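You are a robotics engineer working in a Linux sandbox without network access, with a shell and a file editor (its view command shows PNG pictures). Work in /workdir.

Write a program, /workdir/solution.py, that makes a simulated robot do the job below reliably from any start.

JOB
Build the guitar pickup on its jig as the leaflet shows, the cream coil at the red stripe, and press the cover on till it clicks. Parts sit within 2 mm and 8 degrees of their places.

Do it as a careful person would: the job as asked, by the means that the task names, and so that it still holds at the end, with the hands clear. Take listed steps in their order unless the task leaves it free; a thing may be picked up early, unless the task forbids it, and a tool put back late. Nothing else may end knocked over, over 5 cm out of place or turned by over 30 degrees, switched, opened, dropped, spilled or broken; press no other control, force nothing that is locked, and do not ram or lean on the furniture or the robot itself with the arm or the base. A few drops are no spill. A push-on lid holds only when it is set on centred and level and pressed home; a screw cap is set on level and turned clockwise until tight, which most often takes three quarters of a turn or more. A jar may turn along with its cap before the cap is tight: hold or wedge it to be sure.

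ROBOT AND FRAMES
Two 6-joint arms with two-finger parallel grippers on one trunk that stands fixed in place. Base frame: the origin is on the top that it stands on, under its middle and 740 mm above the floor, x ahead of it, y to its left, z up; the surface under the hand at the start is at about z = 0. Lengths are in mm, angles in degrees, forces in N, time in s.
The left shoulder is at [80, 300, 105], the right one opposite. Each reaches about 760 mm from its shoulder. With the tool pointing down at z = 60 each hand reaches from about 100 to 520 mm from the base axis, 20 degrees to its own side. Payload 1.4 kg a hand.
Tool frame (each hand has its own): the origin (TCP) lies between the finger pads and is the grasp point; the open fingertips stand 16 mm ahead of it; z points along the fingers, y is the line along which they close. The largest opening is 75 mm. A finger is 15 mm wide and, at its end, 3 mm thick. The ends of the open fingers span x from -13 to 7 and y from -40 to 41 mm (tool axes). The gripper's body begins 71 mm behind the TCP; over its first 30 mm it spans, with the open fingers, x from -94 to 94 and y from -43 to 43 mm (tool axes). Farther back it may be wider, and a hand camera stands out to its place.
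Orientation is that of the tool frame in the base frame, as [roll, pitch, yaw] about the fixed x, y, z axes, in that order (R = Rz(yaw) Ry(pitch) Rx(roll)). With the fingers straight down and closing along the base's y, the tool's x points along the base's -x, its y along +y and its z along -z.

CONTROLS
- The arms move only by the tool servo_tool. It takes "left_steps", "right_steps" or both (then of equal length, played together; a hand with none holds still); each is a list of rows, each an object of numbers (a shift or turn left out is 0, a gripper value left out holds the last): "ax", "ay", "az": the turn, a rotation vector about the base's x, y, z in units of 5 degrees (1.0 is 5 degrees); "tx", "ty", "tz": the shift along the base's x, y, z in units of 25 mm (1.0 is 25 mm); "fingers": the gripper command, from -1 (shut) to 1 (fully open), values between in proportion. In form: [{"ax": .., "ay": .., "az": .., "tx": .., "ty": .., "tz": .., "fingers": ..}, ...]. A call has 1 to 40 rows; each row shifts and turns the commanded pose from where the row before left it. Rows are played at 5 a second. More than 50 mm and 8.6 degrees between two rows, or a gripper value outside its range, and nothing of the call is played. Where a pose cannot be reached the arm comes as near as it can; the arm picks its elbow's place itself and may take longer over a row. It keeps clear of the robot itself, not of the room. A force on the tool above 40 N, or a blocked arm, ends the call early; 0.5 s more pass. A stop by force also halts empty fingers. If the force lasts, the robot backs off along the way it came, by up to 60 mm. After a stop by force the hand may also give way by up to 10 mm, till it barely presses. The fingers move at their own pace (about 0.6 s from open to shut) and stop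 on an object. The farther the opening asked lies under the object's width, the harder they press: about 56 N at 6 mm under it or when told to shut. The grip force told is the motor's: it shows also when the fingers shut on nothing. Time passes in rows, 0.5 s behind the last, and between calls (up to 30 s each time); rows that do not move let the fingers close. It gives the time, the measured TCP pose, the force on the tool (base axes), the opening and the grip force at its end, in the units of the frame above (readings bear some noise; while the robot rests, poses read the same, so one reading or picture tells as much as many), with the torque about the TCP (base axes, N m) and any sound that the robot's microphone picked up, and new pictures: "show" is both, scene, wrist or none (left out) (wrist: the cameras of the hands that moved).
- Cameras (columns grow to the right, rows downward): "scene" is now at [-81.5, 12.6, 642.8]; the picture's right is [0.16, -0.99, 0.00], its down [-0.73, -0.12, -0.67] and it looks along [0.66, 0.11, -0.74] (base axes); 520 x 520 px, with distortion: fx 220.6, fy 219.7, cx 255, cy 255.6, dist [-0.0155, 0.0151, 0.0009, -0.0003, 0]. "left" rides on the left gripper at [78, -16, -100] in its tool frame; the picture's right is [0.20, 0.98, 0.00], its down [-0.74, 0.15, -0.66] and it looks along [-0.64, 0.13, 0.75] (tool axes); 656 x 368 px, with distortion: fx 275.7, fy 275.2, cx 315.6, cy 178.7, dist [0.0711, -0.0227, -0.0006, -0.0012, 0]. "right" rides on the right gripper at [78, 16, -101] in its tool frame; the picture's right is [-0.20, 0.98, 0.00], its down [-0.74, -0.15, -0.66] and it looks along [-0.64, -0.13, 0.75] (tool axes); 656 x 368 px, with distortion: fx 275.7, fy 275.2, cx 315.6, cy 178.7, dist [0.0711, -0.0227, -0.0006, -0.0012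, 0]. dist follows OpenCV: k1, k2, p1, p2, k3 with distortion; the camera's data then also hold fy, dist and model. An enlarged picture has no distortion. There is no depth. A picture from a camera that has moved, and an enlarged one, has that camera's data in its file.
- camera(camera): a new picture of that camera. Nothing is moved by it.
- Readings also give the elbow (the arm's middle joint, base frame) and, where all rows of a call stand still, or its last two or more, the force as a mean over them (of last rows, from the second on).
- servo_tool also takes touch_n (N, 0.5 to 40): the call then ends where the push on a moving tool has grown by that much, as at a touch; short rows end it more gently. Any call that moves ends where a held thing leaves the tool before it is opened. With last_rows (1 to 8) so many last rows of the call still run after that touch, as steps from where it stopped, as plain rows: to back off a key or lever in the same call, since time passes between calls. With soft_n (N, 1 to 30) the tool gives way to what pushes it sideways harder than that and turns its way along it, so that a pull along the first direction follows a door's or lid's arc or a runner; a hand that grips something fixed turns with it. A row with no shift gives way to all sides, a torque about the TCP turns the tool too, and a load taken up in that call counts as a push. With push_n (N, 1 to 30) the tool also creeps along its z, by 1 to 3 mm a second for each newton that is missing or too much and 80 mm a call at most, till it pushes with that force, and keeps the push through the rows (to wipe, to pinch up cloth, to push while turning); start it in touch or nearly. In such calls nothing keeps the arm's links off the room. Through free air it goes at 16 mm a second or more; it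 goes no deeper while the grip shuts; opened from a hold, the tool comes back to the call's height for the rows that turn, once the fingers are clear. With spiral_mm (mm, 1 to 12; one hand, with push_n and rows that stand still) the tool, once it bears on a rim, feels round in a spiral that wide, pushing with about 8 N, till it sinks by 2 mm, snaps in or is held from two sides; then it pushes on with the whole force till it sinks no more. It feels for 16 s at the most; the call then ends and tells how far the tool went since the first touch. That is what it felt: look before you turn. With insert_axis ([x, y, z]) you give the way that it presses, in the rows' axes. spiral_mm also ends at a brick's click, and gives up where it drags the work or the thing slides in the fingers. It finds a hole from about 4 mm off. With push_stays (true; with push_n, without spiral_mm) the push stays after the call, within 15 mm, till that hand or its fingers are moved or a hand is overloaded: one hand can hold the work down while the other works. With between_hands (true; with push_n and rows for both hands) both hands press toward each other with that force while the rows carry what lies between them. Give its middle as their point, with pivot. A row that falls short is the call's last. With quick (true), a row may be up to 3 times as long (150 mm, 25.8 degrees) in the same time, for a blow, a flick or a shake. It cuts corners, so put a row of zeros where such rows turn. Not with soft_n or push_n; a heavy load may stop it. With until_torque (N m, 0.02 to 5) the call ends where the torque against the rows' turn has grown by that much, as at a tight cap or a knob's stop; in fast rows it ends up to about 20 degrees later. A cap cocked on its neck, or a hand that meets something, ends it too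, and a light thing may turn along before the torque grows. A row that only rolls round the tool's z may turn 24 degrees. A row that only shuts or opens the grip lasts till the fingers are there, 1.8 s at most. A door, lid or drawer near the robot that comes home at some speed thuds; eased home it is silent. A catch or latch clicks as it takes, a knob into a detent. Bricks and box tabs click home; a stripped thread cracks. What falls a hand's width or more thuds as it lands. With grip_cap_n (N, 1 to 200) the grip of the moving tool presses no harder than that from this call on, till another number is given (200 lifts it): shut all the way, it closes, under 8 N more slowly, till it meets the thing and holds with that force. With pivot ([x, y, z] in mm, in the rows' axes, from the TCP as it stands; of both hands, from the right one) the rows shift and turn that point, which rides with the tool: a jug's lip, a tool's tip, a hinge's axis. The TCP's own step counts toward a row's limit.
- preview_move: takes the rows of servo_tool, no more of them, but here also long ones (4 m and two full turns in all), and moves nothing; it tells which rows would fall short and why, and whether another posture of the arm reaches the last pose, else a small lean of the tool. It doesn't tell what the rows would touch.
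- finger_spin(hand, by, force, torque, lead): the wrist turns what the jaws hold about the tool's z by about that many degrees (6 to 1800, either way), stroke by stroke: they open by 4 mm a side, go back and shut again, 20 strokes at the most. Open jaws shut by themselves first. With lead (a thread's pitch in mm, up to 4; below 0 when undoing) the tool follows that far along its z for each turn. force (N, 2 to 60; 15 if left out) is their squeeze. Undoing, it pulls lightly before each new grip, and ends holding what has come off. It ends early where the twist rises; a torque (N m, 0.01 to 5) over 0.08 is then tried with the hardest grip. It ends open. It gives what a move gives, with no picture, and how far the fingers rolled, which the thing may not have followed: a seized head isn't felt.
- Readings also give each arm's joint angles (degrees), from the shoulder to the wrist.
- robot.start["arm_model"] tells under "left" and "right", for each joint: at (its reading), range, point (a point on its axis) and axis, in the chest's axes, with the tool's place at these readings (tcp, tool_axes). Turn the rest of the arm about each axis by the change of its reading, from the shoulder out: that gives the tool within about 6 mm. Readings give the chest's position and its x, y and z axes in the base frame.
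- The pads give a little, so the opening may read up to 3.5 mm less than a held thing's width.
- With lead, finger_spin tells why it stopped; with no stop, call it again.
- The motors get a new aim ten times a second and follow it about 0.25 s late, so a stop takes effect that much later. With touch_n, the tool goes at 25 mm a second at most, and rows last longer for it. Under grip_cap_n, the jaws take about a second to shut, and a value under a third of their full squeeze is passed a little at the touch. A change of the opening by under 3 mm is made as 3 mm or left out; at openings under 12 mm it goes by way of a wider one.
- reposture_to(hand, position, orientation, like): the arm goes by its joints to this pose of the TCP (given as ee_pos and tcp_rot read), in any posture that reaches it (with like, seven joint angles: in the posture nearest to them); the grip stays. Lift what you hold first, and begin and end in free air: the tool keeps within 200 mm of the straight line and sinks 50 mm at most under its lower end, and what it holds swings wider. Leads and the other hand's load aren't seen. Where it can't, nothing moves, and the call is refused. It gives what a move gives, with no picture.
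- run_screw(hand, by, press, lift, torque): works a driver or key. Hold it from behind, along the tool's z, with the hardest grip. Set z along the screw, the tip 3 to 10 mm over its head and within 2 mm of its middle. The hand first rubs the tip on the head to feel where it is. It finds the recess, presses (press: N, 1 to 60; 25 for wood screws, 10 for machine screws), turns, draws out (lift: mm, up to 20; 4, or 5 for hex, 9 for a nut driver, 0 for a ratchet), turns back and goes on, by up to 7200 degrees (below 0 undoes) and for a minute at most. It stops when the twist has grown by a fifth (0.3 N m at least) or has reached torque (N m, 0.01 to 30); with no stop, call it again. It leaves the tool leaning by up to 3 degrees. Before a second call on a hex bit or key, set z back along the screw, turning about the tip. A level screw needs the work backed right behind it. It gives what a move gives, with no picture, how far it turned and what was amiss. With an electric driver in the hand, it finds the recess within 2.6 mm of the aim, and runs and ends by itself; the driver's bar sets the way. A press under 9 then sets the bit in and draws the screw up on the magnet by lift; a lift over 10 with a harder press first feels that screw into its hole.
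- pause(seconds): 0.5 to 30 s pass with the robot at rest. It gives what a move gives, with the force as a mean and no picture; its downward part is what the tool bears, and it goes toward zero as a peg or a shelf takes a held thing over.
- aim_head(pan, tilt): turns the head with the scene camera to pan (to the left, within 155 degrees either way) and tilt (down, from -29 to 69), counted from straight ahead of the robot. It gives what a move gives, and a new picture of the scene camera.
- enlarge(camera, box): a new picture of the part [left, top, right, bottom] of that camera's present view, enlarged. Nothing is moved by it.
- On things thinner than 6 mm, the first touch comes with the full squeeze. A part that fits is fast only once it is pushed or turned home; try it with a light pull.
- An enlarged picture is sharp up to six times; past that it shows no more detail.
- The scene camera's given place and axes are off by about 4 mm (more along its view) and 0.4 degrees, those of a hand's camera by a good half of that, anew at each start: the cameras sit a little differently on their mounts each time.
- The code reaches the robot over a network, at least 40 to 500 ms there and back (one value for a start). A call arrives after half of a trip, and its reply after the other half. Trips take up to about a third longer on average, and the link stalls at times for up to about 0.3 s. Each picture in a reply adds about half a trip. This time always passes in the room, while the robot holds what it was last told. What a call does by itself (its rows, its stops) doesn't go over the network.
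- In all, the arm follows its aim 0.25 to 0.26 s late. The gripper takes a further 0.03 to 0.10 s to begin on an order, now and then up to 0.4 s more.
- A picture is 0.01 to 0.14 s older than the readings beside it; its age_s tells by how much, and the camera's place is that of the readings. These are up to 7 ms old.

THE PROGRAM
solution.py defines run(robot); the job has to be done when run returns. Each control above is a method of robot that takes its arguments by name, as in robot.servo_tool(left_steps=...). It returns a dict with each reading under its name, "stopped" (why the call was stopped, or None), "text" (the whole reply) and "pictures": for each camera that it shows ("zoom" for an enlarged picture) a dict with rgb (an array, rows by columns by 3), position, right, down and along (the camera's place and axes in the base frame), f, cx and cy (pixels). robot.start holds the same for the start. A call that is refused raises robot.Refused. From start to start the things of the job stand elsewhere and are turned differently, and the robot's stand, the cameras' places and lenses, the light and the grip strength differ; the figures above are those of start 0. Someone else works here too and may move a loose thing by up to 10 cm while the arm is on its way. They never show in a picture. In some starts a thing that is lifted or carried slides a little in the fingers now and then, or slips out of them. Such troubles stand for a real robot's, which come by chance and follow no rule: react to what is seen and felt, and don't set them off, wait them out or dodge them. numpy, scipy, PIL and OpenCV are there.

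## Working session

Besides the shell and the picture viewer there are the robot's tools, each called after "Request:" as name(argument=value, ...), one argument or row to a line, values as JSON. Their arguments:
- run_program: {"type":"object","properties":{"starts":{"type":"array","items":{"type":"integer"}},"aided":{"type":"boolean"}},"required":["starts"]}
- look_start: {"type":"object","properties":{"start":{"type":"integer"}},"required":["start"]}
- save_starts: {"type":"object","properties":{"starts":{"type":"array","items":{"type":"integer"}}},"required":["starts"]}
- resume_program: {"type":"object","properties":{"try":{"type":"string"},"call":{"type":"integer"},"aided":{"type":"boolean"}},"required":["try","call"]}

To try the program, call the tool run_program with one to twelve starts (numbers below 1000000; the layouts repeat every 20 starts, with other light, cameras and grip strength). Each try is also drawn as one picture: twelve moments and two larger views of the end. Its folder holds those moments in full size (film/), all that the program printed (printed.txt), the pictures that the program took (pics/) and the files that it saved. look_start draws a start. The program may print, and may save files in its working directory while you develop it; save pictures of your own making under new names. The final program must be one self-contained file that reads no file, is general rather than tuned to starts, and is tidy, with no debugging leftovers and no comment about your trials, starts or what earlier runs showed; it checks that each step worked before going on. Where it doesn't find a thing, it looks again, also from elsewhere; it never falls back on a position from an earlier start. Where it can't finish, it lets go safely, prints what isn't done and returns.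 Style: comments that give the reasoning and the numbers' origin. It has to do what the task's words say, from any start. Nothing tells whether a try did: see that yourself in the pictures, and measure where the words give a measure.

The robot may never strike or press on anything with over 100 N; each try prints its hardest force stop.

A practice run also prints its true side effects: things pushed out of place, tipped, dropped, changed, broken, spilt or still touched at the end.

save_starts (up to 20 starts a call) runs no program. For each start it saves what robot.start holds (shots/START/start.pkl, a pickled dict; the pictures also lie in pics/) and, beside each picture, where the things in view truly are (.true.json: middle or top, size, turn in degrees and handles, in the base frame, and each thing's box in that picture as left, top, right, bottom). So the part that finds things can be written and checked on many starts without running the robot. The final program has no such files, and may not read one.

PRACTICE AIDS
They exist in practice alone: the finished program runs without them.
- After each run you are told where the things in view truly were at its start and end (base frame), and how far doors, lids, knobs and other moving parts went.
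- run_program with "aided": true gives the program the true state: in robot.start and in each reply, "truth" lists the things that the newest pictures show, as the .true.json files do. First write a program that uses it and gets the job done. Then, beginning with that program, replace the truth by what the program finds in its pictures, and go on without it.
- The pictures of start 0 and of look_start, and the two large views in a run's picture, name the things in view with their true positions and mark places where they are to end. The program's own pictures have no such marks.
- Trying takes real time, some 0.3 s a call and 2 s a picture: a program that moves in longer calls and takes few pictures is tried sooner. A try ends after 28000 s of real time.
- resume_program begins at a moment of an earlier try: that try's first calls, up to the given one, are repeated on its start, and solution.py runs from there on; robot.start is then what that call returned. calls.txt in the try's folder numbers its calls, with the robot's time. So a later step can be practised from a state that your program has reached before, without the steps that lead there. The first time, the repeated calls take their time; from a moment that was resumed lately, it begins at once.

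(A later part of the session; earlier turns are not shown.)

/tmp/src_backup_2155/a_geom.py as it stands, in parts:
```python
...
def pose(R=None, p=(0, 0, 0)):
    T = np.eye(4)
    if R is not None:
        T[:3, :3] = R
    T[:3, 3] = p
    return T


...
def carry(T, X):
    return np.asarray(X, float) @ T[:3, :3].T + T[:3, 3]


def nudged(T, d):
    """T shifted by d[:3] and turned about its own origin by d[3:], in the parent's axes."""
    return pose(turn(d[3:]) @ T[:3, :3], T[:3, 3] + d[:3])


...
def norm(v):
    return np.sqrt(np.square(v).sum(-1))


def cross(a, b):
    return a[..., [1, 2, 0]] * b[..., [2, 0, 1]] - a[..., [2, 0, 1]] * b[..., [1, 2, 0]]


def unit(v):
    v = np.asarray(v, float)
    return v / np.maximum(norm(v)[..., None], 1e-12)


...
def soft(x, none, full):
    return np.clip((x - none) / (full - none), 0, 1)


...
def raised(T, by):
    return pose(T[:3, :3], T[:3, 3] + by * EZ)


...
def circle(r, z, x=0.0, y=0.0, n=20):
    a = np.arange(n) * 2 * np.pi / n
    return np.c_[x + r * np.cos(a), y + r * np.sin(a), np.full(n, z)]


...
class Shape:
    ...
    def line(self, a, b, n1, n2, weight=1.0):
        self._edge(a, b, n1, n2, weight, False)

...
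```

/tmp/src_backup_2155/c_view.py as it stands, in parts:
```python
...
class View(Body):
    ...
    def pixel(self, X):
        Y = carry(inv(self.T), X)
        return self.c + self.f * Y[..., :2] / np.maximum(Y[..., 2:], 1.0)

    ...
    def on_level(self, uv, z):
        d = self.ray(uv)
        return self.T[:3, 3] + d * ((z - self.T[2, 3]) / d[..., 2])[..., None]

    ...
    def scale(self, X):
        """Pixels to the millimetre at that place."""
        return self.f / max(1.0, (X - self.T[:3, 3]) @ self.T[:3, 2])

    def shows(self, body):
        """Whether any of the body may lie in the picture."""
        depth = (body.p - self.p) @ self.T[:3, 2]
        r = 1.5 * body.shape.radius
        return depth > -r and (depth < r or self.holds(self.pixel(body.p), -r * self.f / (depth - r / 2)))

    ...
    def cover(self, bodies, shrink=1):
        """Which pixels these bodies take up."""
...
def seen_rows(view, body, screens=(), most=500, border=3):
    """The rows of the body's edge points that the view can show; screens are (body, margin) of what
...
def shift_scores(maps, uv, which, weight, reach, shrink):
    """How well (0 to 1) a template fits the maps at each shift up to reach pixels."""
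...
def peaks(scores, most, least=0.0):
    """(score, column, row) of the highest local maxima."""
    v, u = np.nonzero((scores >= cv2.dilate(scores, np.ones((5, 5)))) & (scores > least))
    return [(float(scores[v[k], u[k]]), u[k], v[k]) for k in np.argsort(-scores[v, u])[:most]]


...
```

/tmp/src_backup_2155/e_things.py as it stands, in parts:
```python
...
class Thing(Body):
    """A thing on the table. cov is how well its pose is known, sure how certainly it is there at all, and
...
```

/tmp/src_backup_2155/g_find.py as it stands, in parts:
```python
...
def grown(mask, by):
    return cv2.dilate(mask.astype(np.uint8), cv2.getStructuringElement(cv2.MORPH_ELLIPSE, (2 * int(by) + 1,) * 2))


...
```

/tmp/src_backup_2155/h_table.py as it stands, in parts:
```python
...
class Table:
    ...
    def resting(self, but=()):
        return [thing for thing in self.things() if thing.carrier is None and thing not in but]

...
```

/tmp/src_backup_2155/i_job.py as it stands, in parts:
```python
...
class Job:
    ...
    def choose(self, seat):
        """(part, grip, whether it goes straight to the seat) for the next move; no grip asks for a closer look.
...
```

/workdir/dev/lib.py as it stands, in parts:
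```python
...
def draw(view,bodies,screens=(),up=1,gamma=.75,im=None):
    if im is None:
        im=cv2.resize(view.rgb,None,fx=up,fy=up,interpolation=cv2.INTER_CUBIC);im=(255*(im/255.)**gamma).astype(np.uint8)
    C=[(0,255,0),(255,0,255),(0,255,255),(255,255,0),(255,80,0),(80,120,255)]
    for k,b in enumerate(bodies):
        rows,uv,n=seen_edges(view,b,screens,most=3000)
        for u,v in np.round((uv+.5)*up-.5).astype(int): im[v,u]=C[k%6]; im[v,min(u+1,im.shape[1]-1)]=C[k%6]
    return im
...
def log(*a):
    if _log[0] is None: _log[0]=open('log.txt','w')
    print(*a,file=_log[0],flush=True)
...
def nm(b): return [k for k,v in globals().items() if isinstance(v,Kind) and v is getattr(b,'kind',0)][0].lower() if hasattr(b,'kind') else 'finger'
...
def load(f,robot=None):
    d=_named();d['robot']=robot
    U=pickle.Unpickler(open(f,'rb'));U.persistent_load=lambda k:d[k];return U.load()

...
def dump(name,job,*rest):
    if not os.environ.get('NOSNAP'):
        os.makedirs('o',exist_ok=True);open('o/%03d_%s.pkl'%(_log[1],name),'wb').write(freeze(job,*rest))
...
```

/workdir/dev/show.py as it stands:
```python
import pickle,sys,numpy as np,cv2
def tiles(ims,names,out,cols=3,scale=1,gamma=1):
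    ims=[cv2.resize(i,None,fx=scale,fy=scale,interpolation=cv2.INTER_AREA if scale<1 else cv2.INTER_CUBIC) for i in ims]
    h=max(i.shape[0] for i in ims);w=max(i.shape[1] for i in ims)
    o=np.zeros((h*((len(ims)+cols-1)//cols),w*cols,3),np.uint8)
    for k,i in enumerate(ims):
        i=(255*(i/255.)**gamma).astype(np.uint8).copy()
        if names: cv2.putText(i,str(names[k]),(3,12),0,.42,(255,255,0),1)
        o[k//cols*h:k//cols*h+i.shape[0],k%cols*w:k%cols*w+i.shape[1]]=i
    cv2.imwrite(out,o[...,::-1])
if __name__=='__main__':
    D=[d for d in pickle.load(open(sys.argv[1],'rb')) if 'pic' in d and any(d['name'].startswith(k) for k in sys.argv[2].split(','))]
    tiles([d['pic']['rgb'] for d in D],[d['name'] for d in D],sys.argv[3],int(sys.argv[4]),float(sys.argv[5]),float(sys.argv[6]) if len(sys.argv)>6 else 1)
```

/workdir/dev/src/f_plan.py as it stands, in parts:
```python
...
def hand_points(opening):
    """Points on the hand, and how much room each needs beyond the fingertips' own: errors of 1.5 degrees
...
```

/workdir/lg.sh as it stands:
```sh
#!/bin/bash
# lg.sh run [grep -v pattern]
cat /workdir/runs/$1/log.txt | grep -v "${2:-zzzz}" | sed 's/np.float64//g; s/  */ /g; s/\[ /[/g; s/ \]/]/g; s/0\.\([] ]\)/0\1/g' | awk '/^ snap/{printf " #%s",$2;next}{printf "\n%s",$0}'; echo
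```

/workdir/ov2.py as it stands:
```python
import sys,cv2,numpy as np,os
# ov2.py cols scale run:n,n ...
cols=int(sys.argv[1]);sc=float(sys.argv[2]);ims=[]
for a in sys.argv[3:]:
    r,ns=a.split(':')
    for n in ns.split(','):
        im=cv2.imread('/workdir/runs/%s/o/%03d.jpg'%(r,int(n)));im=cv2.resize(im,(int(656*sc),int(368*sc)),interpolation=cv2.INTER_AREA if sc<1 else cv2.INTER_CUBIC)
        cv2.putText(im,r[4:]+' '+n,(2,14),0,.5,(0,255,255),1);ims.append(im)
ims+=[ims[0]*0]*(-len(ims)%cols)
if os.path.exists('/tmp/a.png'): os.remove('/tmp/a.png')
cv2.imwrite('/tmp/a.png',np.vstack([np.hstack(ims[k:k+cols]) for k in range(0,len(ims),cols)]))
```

```bash
cd /workdir; cat > dev/t_feat.py <<'E'
import sys; sys.path.insert(0,'/workdir/dev')
import os;os.environ['NOSNAP']='1'
from lib import *
import lib
from multiprocessing import Pool
def unrest(view,shrink,known,blind):
    small = cv2.resize(view.image, None, fx=1 / shrink, fy=1 / shrink, interpolation=cv2.INTER_AREA)
    light = cv2.GaussianBlur(small, (0, 0), 1.5).mean(2) + DARK
    gx, gy = (cv2.Sobel(small, cv2.CV_32F, k, 1 - k) / 8 for k in (1, 0))
    g=np.sqrt(cv2.GaussianBlur((gx*gx+gy*gy).mean(2),(0,0),.6))/light
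    m=soft(np.log(g+1e-5),np.log(.003),np.log(.06)).astype(np.float32)
    known = [body for body in known if view.shows(body)]
    mask=np.zeros(m.shape,np.uint8)
    for body in known:
        E = body.shape.edges[seen_rows(view, body, [(other, 0.2) for other in known], 3000)]
        ends = [view.pixel(carry(body.T, E[:, :3] + k * body.shape.step / 2 * E[:, 3:6])) for k in SIGNS]
        for _, _, corners in body.shape.solids:
            hull = cv2.convexHull(view.pixel(carry(body.T, corners)).astype(np.float32))[:, 0]
            ends = np.r_[ends[0], hull], np.r_[ends[1], np.roll(hull, 1, 0)]
        lines = np.round((np.stack(ends, 1).clip(-9999, 9999) + 0.5) / shrink - 0.5).astype(np.int32)
        cv2.polylines(mask, lines, False, 1, 8)
    mask|=grown(view.cover(blind,shrink),3)
    return m,mask
def stand(view,m,mask,shrink,T,reach=3):
    p=T[:3,3];axis=T[:3,2];ray=unit(view.p-p);c=abs(axis@ray);s=np.sqrt(1-c*c)
    w=unit(cross(axis,ray));u=cross(ray,w);hl=9*s+2.38*c
    def zone(us,ws):
        X=np.array([p+a*u+b*w for a in us for b in ws]);return view.pixel(X)
    md=cv2.dilate(np.where(mask,0,m),np.ones((3,3)))
    A=np.array([md*(1-mask),1.-mask],np.float32)
    r=reach*view.scale(p)
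    def mean(uv,prior):
        a,b=(shift_scores(A,uv,np.full(len(uv),k),np.ones(len(uv)),r,shrink) for k in (0,1))
        return (a+prior*.15)/(b+.15)
    thirds=[np.linspace(a*(hl-.7),b*(hl-.7),4) for a,b in((-1,-.4),(-.3,.3),(.4,1))]
    ins=[mean(zone(t,(-1.8,-.6,.6,1.8)),.3) for t in thirds]
    ring=[mean(zone(t,(k*5,k*6)),.2) for t in thirds for k in SIGNS]+[mean(zone((k*(hl+3),k*(hl+4)),(-2.5,-1.2,0,1.2,2.5)),.2) for k in SIGNS]
    sc=(np.min(ins,0)+np.mean(ins,0))/2-(np.max(ring,0)+np.mean(ring,0))/2
    sc2=np.min(ins,0)-np.max(ring,0)
    score,a,b=peaks(sc,1,-2)[0]
    uv=view.pixel(p)+shrink*(np.array([a,b])-len(sc)//2)
    return score,sc2[b,a],np.mean(ins,0)[b,a],pose(T[:3,:3],view.on_level(uv,p[2]))
def one(res):
    job,arm,x=load(res[0]['f']);tb=job.table;view=job.view;place,reach=(x.p,25) if hasattr(x,'kind') else (x,55)
    old=[p for p in tb.loose if p.kind is POLE and norm((p.p-place)[:2])<reach+10]
    shrink=max(1,round(view.scale(place)*.55))
    m,mask=unrest(view,shrink,tb.resting(old),arm.blind)
    for r in res:
        r['s'],r['s2'],r['ins'],r['T2']=stand(view,m,mask,shrink,r['T'])
        uv=view.pixel(r['T'][:3,3]);im=draw(view,[Thing(POLE,r['T'])]);im[:]=(255*(view.rgb/255.)**.75)
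        for T,col in((r['T'],(0,255,0)),(r['T2'],(255,0,255))):
            for e in view.pixel(carry(T,[(0,0,9),(0,0,-9)])): cv2.circle(im,tuple(np.round(e).astype(int).tolist()),1,col,-1)
        r['crop']=cv2.getRectSubPix(im,(110,110),tuple(uv.tolist()))
    return res
if __name__=='__main__':
    R=pickle.load(open('/tmp/cands.pkl','rb'))
    with Pool(2) as P: R=[r for res in P.imap(one,R,4) for r in res]
    pickle.dump(R,open('/tmp/feat.pkl','wb'))
E
cat > dev/t_scatter.py <<'E'
import pickle,cv2,numpy as np,sys
R=pickle.load(open('/tmp/feat.pkl','rb'))
im=np.full((800,1400,3),255,np.uint8)
for j,key in enumerate(('s','s2')):
  for v in np.arange(.3,.91,.1): cv2.line(im,(j*700+int((v-.25)*1000),0),(j*700+int((v-.25)*1000),800),(220,220,220));cv2.putText(im,'%.1f'%v,(j*700+int((v-.25)*1000),790),0,.4,(0,0,0))
  for v in np.arange(-.4,.81,.1): cv2.line(im,(j*700,int(550-v*600)),(j*700+700,int(550-v*600)),(220,220,220));cv2.putText(im,'%.1f'%v,(j*700,int(550-v*600)),0,.4,(0,0,0))
  for r in R:
    real=r['d']<6 or r['aside']<8;lying=abs(r['T'][2,2])<.5
    col=(0,0,255) if not real else (0,170,200) if r['colour']=='gold' else (255,0,0) if lying else (0,160,0)
    cv2.circle(im,(j*700+int((r['sure']-.25)*1000),int(550-r[key]*600)),3,col,-1 if real else 1)
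cv2.imwrite('/tmp/a.png',im)
E
time python3 dev/t_feat.py && python3 dev/t_scatter.py
```

```text
real	0m21.202s
user	0m24.122s
sys	0m4.740s
```

View /tmp/a.png

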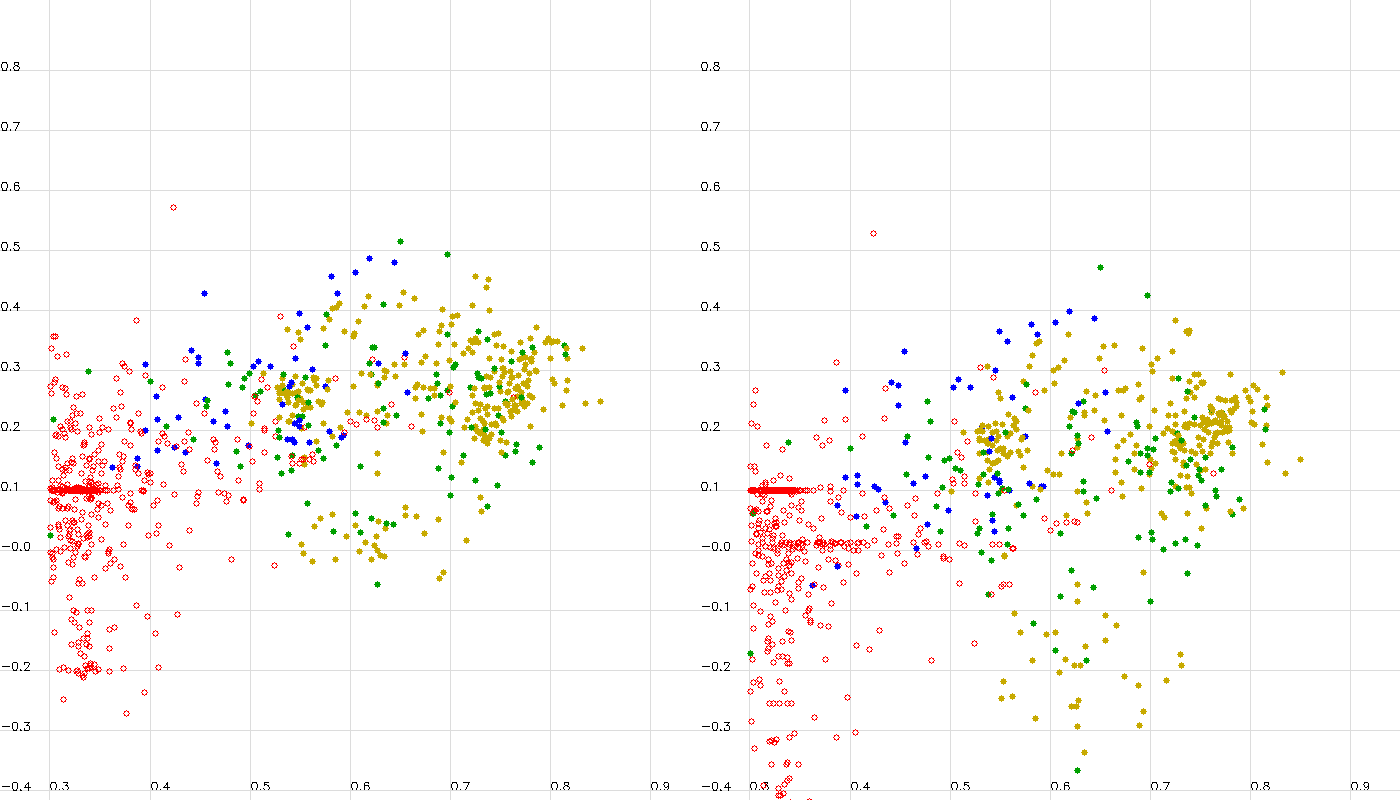

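```bash
cd /workdir; cat > dev/t_crops.py <<'E'
import pickle,cv2,numpy as np,sys
R=pickle.load(open('/tmp/feat.pkl','rb'))
for k,r in enumerate(R): r['k']=k;r['real']=r['d']<6 or r['aside']<8;r['lying']=abs(r['T'][2,2])<.5
S=[r for r in R if eval(sys.argv[1],{},r)];S.sort(key=lambda r:-eval(sys.argv[2],{},r));print(len(S));S=S[:int(sys.argv[3]) if len(sys.argv)>3 else 112]
W=14;im=np.zeros((-(-len(S)//W)*110,W*110,3),np.uint8)
for i,r in enumerate(S):
    c=r['crop'][...,::-1].copy()
    cv2.putText(c,'%.2f %.2f %s'%(r['sure'],r['s'],'L' if r['lying'] else 'S'),(1,11),0,.4,(0,255,255));cv2.putText(c,'%d'%r['k'],(1,106),0,.4,(0,255,255))
    im[i//W*110:i//W*110+110,i%W*110:i%W*110+110]=c
cv2.imwrite('/tmp/a.png',im)
E
python3 dev/t_crops.py "not real and (sure>.42 or s>.24)" "sure"
```

```text
94
```

View /tmp/a.png

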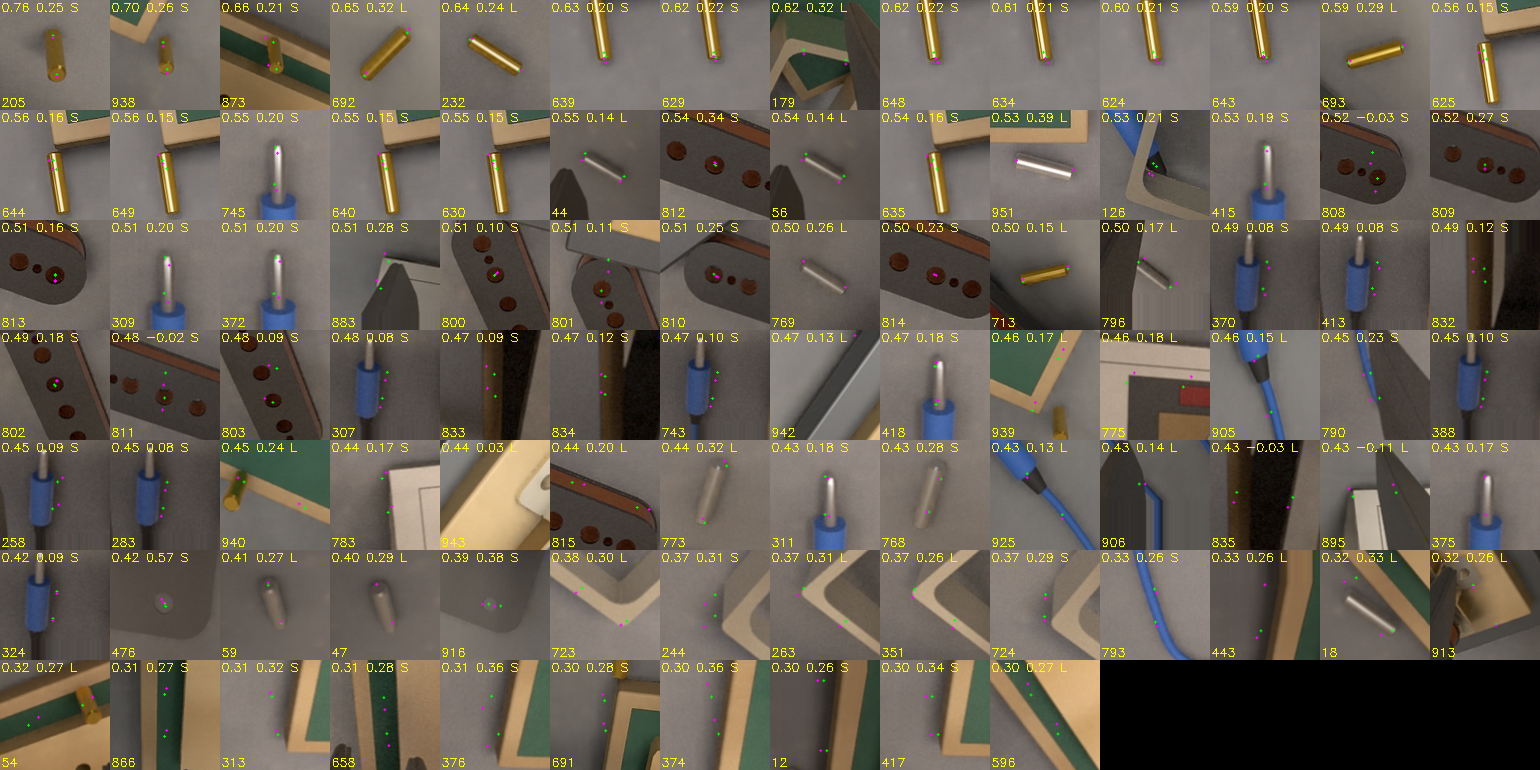

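```bash
cd /workdir; python3 dev/t_crops.py "real and (sure<.56 and colour=='silver' or sure<.52)" "-sure" 84
```

```text
74
```

View /tmp/a.png

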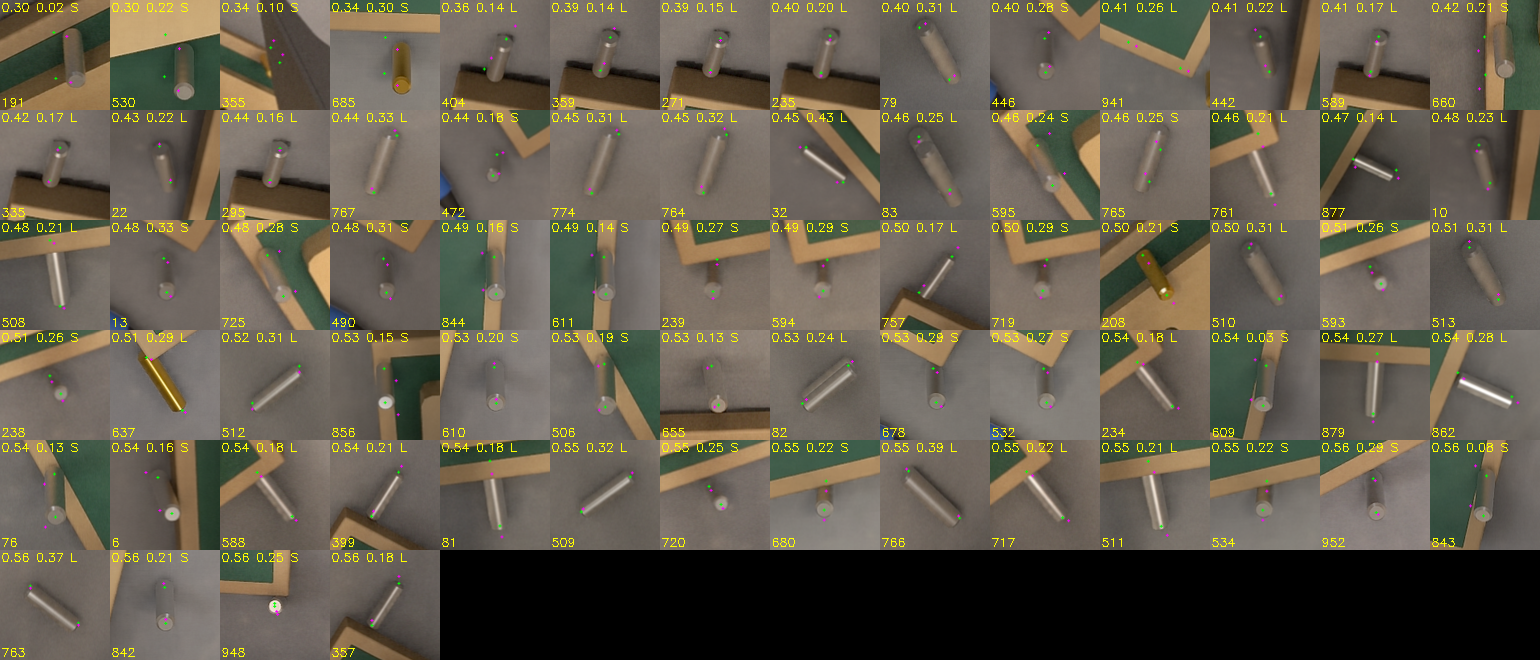

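```bash
cd /workdir; ./lg.sh 033_start2 'xxxx' | awk '/== 5 black coil try 1 /,/== 5 black coil try 2/' | cut -c1-150 | head -48; python3 - <<'E'
import glob,re,numpy as np
B=[]
for f in glob.glob('/workdir/runs/03[0-3]_*/log.txt'):
    if '033_start2' in f or '033_start6' in f: continue
    for l in open(f):
        if l.startswith('   bias'): B.append([float(x) for x in re.findall(r'\[(.*?)\]',l)[1].split()])
B=np.array(B);print(len(B));print(np.percentile(B,[0,1,10,50,90,99,100],axis=0).round(1))
E
```

```text
== 5 black coil try 1 call 182 t 328.5 cpu 52
grip bobbin [160.8 81.05 8.65] [0 1. 0] False left cost 0.6 66.7 73.7 tool [0.71 0.71 0 -0.1 0.1 -0.99]
 look 0 dbias [-0.52 0.05 1.13 -0.19 0.68 -1.08] jig 0.51/205 pole_board 0.72/162 coil_board 0.87/137 baseplate 0.53/106 bobbin 0.42/197 bobbin 0.80/3
 bias left [59. -5. 116. 59. 85. 17.] [0.46 1.53 -0.14 0.12 2.92 -1.63] #72
 look 280 dbias [-0.15 -0.01 0.03 0.19 -0.2 0.34] jig 0.72/168 bobbin 0.90/322 sd [0.57 0.36 0.75] #73
 found bobbin [-0.12 2.68 -1.62 -0.11 -0.13 5.17] 0.9
 error [-12.73 15.89 5.18 2.76 4.42] h 67.5 miss 22.72
 nudge [0 9.6 0 0.75 0.05 4.27] got [0.18 9.76 0.17 0.8 -0.13 4.38]
 error [1.81 -0.4 0.01 -0.02 0.22] h 30.1 miss 2.07
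 nudge [0 1.95 0 -1.1 0.42 0] got [-0.06 1.47 0.12 -1.49 0.5 -0.07]
 error [-1.37 1.32 0.61 0.9 0.29] h 22.6 miss 2.12
 look 280 dbias [-0.28 0.04 -0.34 -0.07 0.17 0.05] jig 0.71/67 bobbin 0.88/320 sd [0.44 0.33 0.26] #74
 error [-3.52 2.89 0.74 1.09 0.2] h 23.5 miss 5.07
 nudge [0 -0.62 0 1.25 -0.5 0] got [0.05 -0.32 -0.08 1.32 -0.87 -0.09]
 error [1.32 0.35 -0 -0.36 0.23] h 26.6 miss 1.52
 nudge [0 1.19 0 -0.49 0.41 0] got [0.02 1.25 0.03 -0.57 0.47 0.09]
 error [0.15 -0.3 -0.19 0.09 0.22] h 21.0 miss 0.39
 look 280 dbias [-0.12 0.03 -0.04 0.03 0.05 0.02] jig 0.70/47 bobbin 0.88/319 sd [0.45 0.39 0.23] #75
 error [0.03 -0.07 -0.18 0 0.16] h 21.0 miss 0.11
 nudge [0 4.92 0 -2.04 0 0] got [0.08 4.12 -0.38 -0.59 -0.07 -0.01]
 nudge [0 1.38 0 -0.57 0 0] got [0.15 0.39 -0.32 0.46 -0.01 0.12]
 nudge [0 1.38 0 -0.57 0 0] got [-0.12 0.57 -0.52 0.71 0.02 0.04]
 nudge [0 1.44 0 -0.6 0 0] got [0.13 0.35 -0.14 0.3 0.26 0.39]
 nudge [0 1.29 0 -0.54 0 0] got [0.01 0.58 -0.52 0.64 0.14 0.07]
 nudge [0 1.3 0 -0.54 0 0] got [0.08 0.32 -0.16 0.32 0.12 0.04]
 look 280 dbias [0.06 -0.21 -0.07 0.11 0.08 0.11] jig 0.77/23 bobbin 0.87/319 sd [0.43 0.41 0.24] #76
 nudge [0 1.67 0 -0.7 0 0] got [0.05 -0.05 0.12 0.25 0.02 -0.05]
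 nudge [0 1.75 0 -0.73 0 0] got [0.04 -0.04 0.07 -0.04 -0.01 0.04]
 nudge [0 1.73 0 -0.72 0 0] got [-0.1 0.16 -0.09 0.07 0.07 -0.1]
 nudge [0 1.66 0 -0.69 0 0] got [0.06 0.25 -0.21 0.22 0.1 0.04]
 nudge [0 1.64 0 -0.68 0 0] got [-0 0.17 -0.13 0.27 -0.02 -0.03]
 nudge [0 1.67 0 -0.69 0 0] got [-0.04 0.03 0.05 -0.09 -0.01 0.06]
 error [4.74 -7.09 -5.01 -1.91 0.04] h 6.6 miss 3.41
AGAIN
 nudge [0 -3.56 0 1.48 0 0] got [0.01 -3.31 1.35 1.53 -0.29 -0.35]
 error [9.85 -14.61 -5.83 -2.78 0.35] h 17.6 miss 19.58
 nudge [0 -2.36 0 0.98 0 0] got [-0.03 -2.33 0.08 0.96 -0.01 -0.04]
 error [9.99 -15.06 -5.86 -2.82 0.36] h 26.9 miss 20.08
 nudge [0 -1.54 0 -3.68 0.35 0] got [-0.07 -1.48 0.18 -3.45 0.17 -0.24]
 error [1.09 -1.6 -1.74 -0.27 0.53] h 27.2 miss 2.17
 look 280 dbias [0.19 -0.02 0.27 -0.32 -0.02 -0.13] jig 0.66/53 bobbin 0.88/320 sd [0.51 0.47 0.26] #77
 error [2.38 -1.48 -1.47 -0.27 0.75] h 26.0 miss 3.14
 nudge [0 0.91 0 -0.96 0.4 0] got [-0.11 1. 0.08 -0.91 0.36 -0.02]
 error [0.2 -0.87 -1.18 0.31 0.7] h 20.8 miss 1.05
 look 280 dbias [-0.02 0.09 -0.12 0.03 0.04 0.02] jig 0.64/57 bobbin 0.87/319 sd [0.49 0.43 0.23] #78
 error [-0.41 -0.62 -1.17 0.25 0.63] h 20.9 miss 0.88
 nudge [0 4.87 0 -2.02 0 0] got [0.09 3.83 -0.02 -1.64 -0.02 0.06]
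 nudge [0 1.04 0 -0.43 0 0] got [0.17 -0.03 0.06 -0.04 -0.01 0.07]
1416
[[ -3.8  -6.2  -6.2 -43.6  -4.1 -11.7]
 [ -2.7  -2.4  -3.4  -3.1  -3.   -7.1]
 [ -1.4  -0.5  -2.2  -0.5  -2.   -5. ]
 [ -0.2   0.8  -0.2   0.7  -0.1  -1.8]
 [  1.6   2.5   1.    2.6   1.4   2.4]
 [  2.9   3.2   3.    3.5   2.7   4.4]
 [  3.6   5.4  25.1   6.6   4.2   5.8]]
```

```bash
cd /workdir; python3 ov2.py 2 1 033_start2:72,73,75,76; ./lg.sh 033_start2 'xxxx' | awk '/== 5 black coil try 0 /,/== 5 black coil try 1/' | grep -v 'nudge\|error' | cut -c1-170 | tail -12
```

```text
 link [-1.28 -0.19 -0.78 0.01 -0.56 -0.3] 0.95
ASIDE [160 80 8.95] [0 1. 0]
 held [-0.01 -0.05 0.02 -0.3 0.08 -0.21] 0.8 215
 look 0 dbias [-1.28 0.82 -1.33 -0.1 3.13 -0.27] jig 0.85/97 pole_board 0.91/136 coil_board 0.91/82 baseplate 0.72/77 bobbin 0.82/185 cover 0.51/200 sd [0.29 0.36 0.25]
 bias left [27. -16. 134. 50 58. 70] [1.04 1.77 -0.7 0.04 2.32 -0.8] #69
 held [-0 -0.03 0.03 -0.29 -0.03 -0.19] 0.9 214
 look 0 dbias [-0.04 -0.28 -0.49 0.08 -0.05 0.19] jig 0.82/127 pole_board 0.71/36 baseplate 0.71/87 bobbin 0.74/279 sd [0.19 0.27 0.44]
 bias left [27. 1. 137. 50 52. 70] [1. 1.49 -1.19 0.12 2.27 -0.61] #70
 held [-0.01 -0.03 0.02 -0.27 -0.06 -0.16] 0.91 214
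 look 0 dbias [-0.01 -0.01 -0.08 0.18 -0.03 0.07] jig 0.78/125 pole_board 0.68/14 baseplate 0.74/77 bobbin 0.73/272 sd [0.18 0.27 0.45]
 bias left [27. 3. 137. 49. 52. 70] [0.98 1.48 -1.27 0.31 2.24 -0.54] #71
== 5 black coil try 1 call 182 t 328.5 cpu 52
```

View /tmp/a.png

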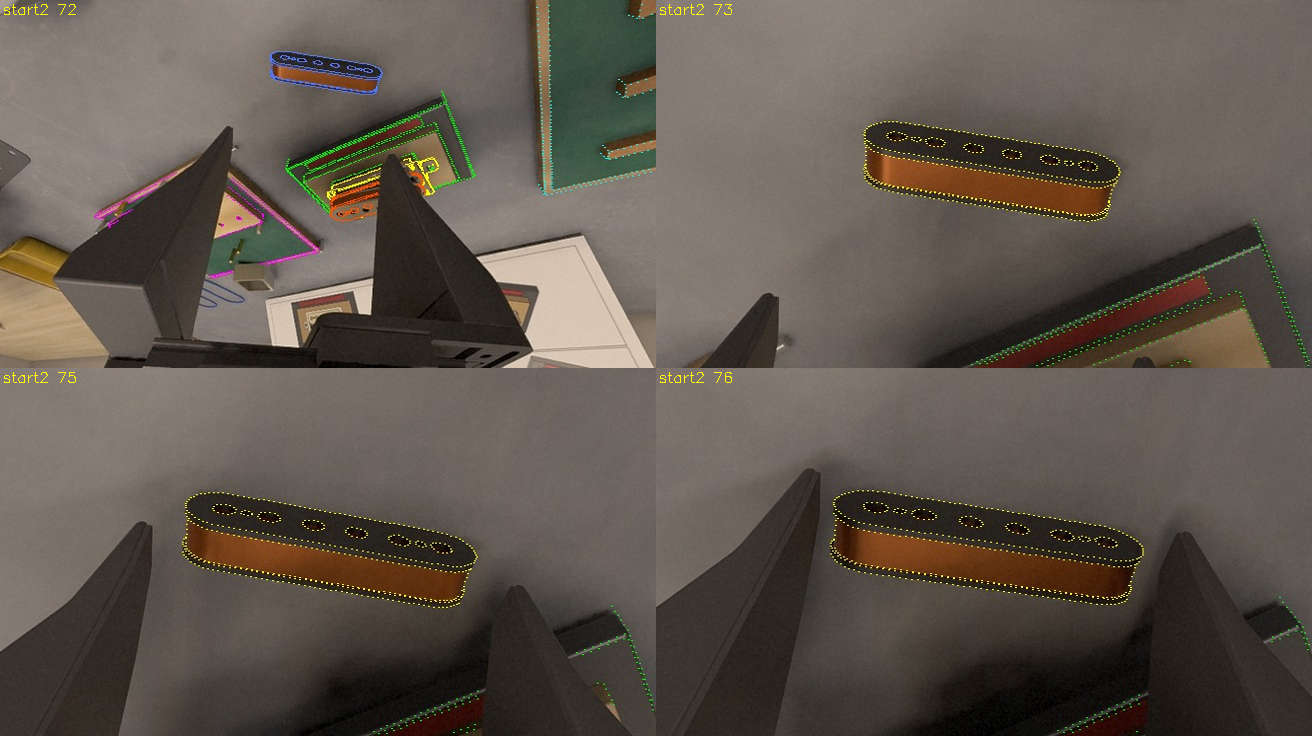

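```bash
cd /workdir; cat > /tmp/t1.py <<'E'
import sys; sys.path.insert(0,'/workdir/dev')
import os; os.environ['NOSNAP']='1'
from lib import *
import lib; lib.log=lambda *a:0
job=load('runs/033_start2/s5_1.pkl');seat=job.table.seats[5]
part,grip,direct=job.choose(seat)
part.T=nudged(part.T,np.array([-0.12,2.68,-1.62,0,0,5.17]))
T=part.T@grip.link;print(T[:3,1:3].T,grip.opening)
X,need=hand_points(grip.opening)
for h in (0,4,8):
  Y=carry(raised(T,h),X)
  for b in job.table.resting([part]):
    g=b.gap(Y);k=g.argmin()
    if g[k]<50: print(h,nm(b),g[k].round(1),X[k],Y[k])
print(job.table.fixtures[0].p)
E
python3 /tmp/t1.py; ls runs/033_start2/pics | head -3; ls runs/033_start2/pics | wc -l
```

```text
[[ 0.64  0.77  0.  ]
 [-0.11  0.09 -0.99]] 73.7
0 jig 7.1 [-22.98  43.5   -3.  ] [207.01 101.72  17.56]
0 baseplate 8.7 [-38.62  48.36 -20.  ] [223.84  94.01  32.22]
0 magnet 13.9 [-60.7   56.14 -44.  ] [248.18  83.84  52.91]
0 spacer 15.0 [-60.7   56.14 -44.  ] [248.18  83.84  52.91]
0 spacer 10.4 [-38.62  48.36 -20.  ] [223.84  94.01  32.22]
0 bobbin 2.0 [-60.7   56.14 -44.  ] [248.18  83.84  52.91]
4 jig 9.9 [-30.34  44.95 -11.  ] [214.4   97.45  28.46]
4 baseplate 8.7 [-38.62  48.36 -20.  ] [223.84  94.01  36.22]
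4 magnet 17.9 [-60.7   56.14 -44.  ] [248.18  83.84  56.91]
4 spacer 17.1 [-60.7   56.14 -44.  ] [248.18  83.84  56.91]
4 spacer 10.4 [-38.62  48.36 -20.  ] [223.84  94.01  36.22]
4 bobbin 6.0 [-60.7   56.14 -44.  ] [248.18  83.84  56.91]
8 jig 10.8 [-30.34  44.95 -11.  ] [214.4   97.45  32.46]
8 baseplate 8.7 [-38.62  48.36 -20.  ] [223.84  94.01  40.22]
8 magnet 20.6 [-38.62  48.36 -20.  ] [223.84  94.01  40.22]
8 spacer 21.1 [-60.7   56.14 -44.  ] [248.18  83.84  60.91]
8 spacer 10.4 [-38.62  48.36 -20.  ] [223.84  94.01  40.22]
8 bobbin 9.0 [-38.62  48.36 -20.  ] [223.84  94.01  40.22]
[250.24  75.98  -0.  ]
000_left.json
000_left.png
000_right.json
1214
```

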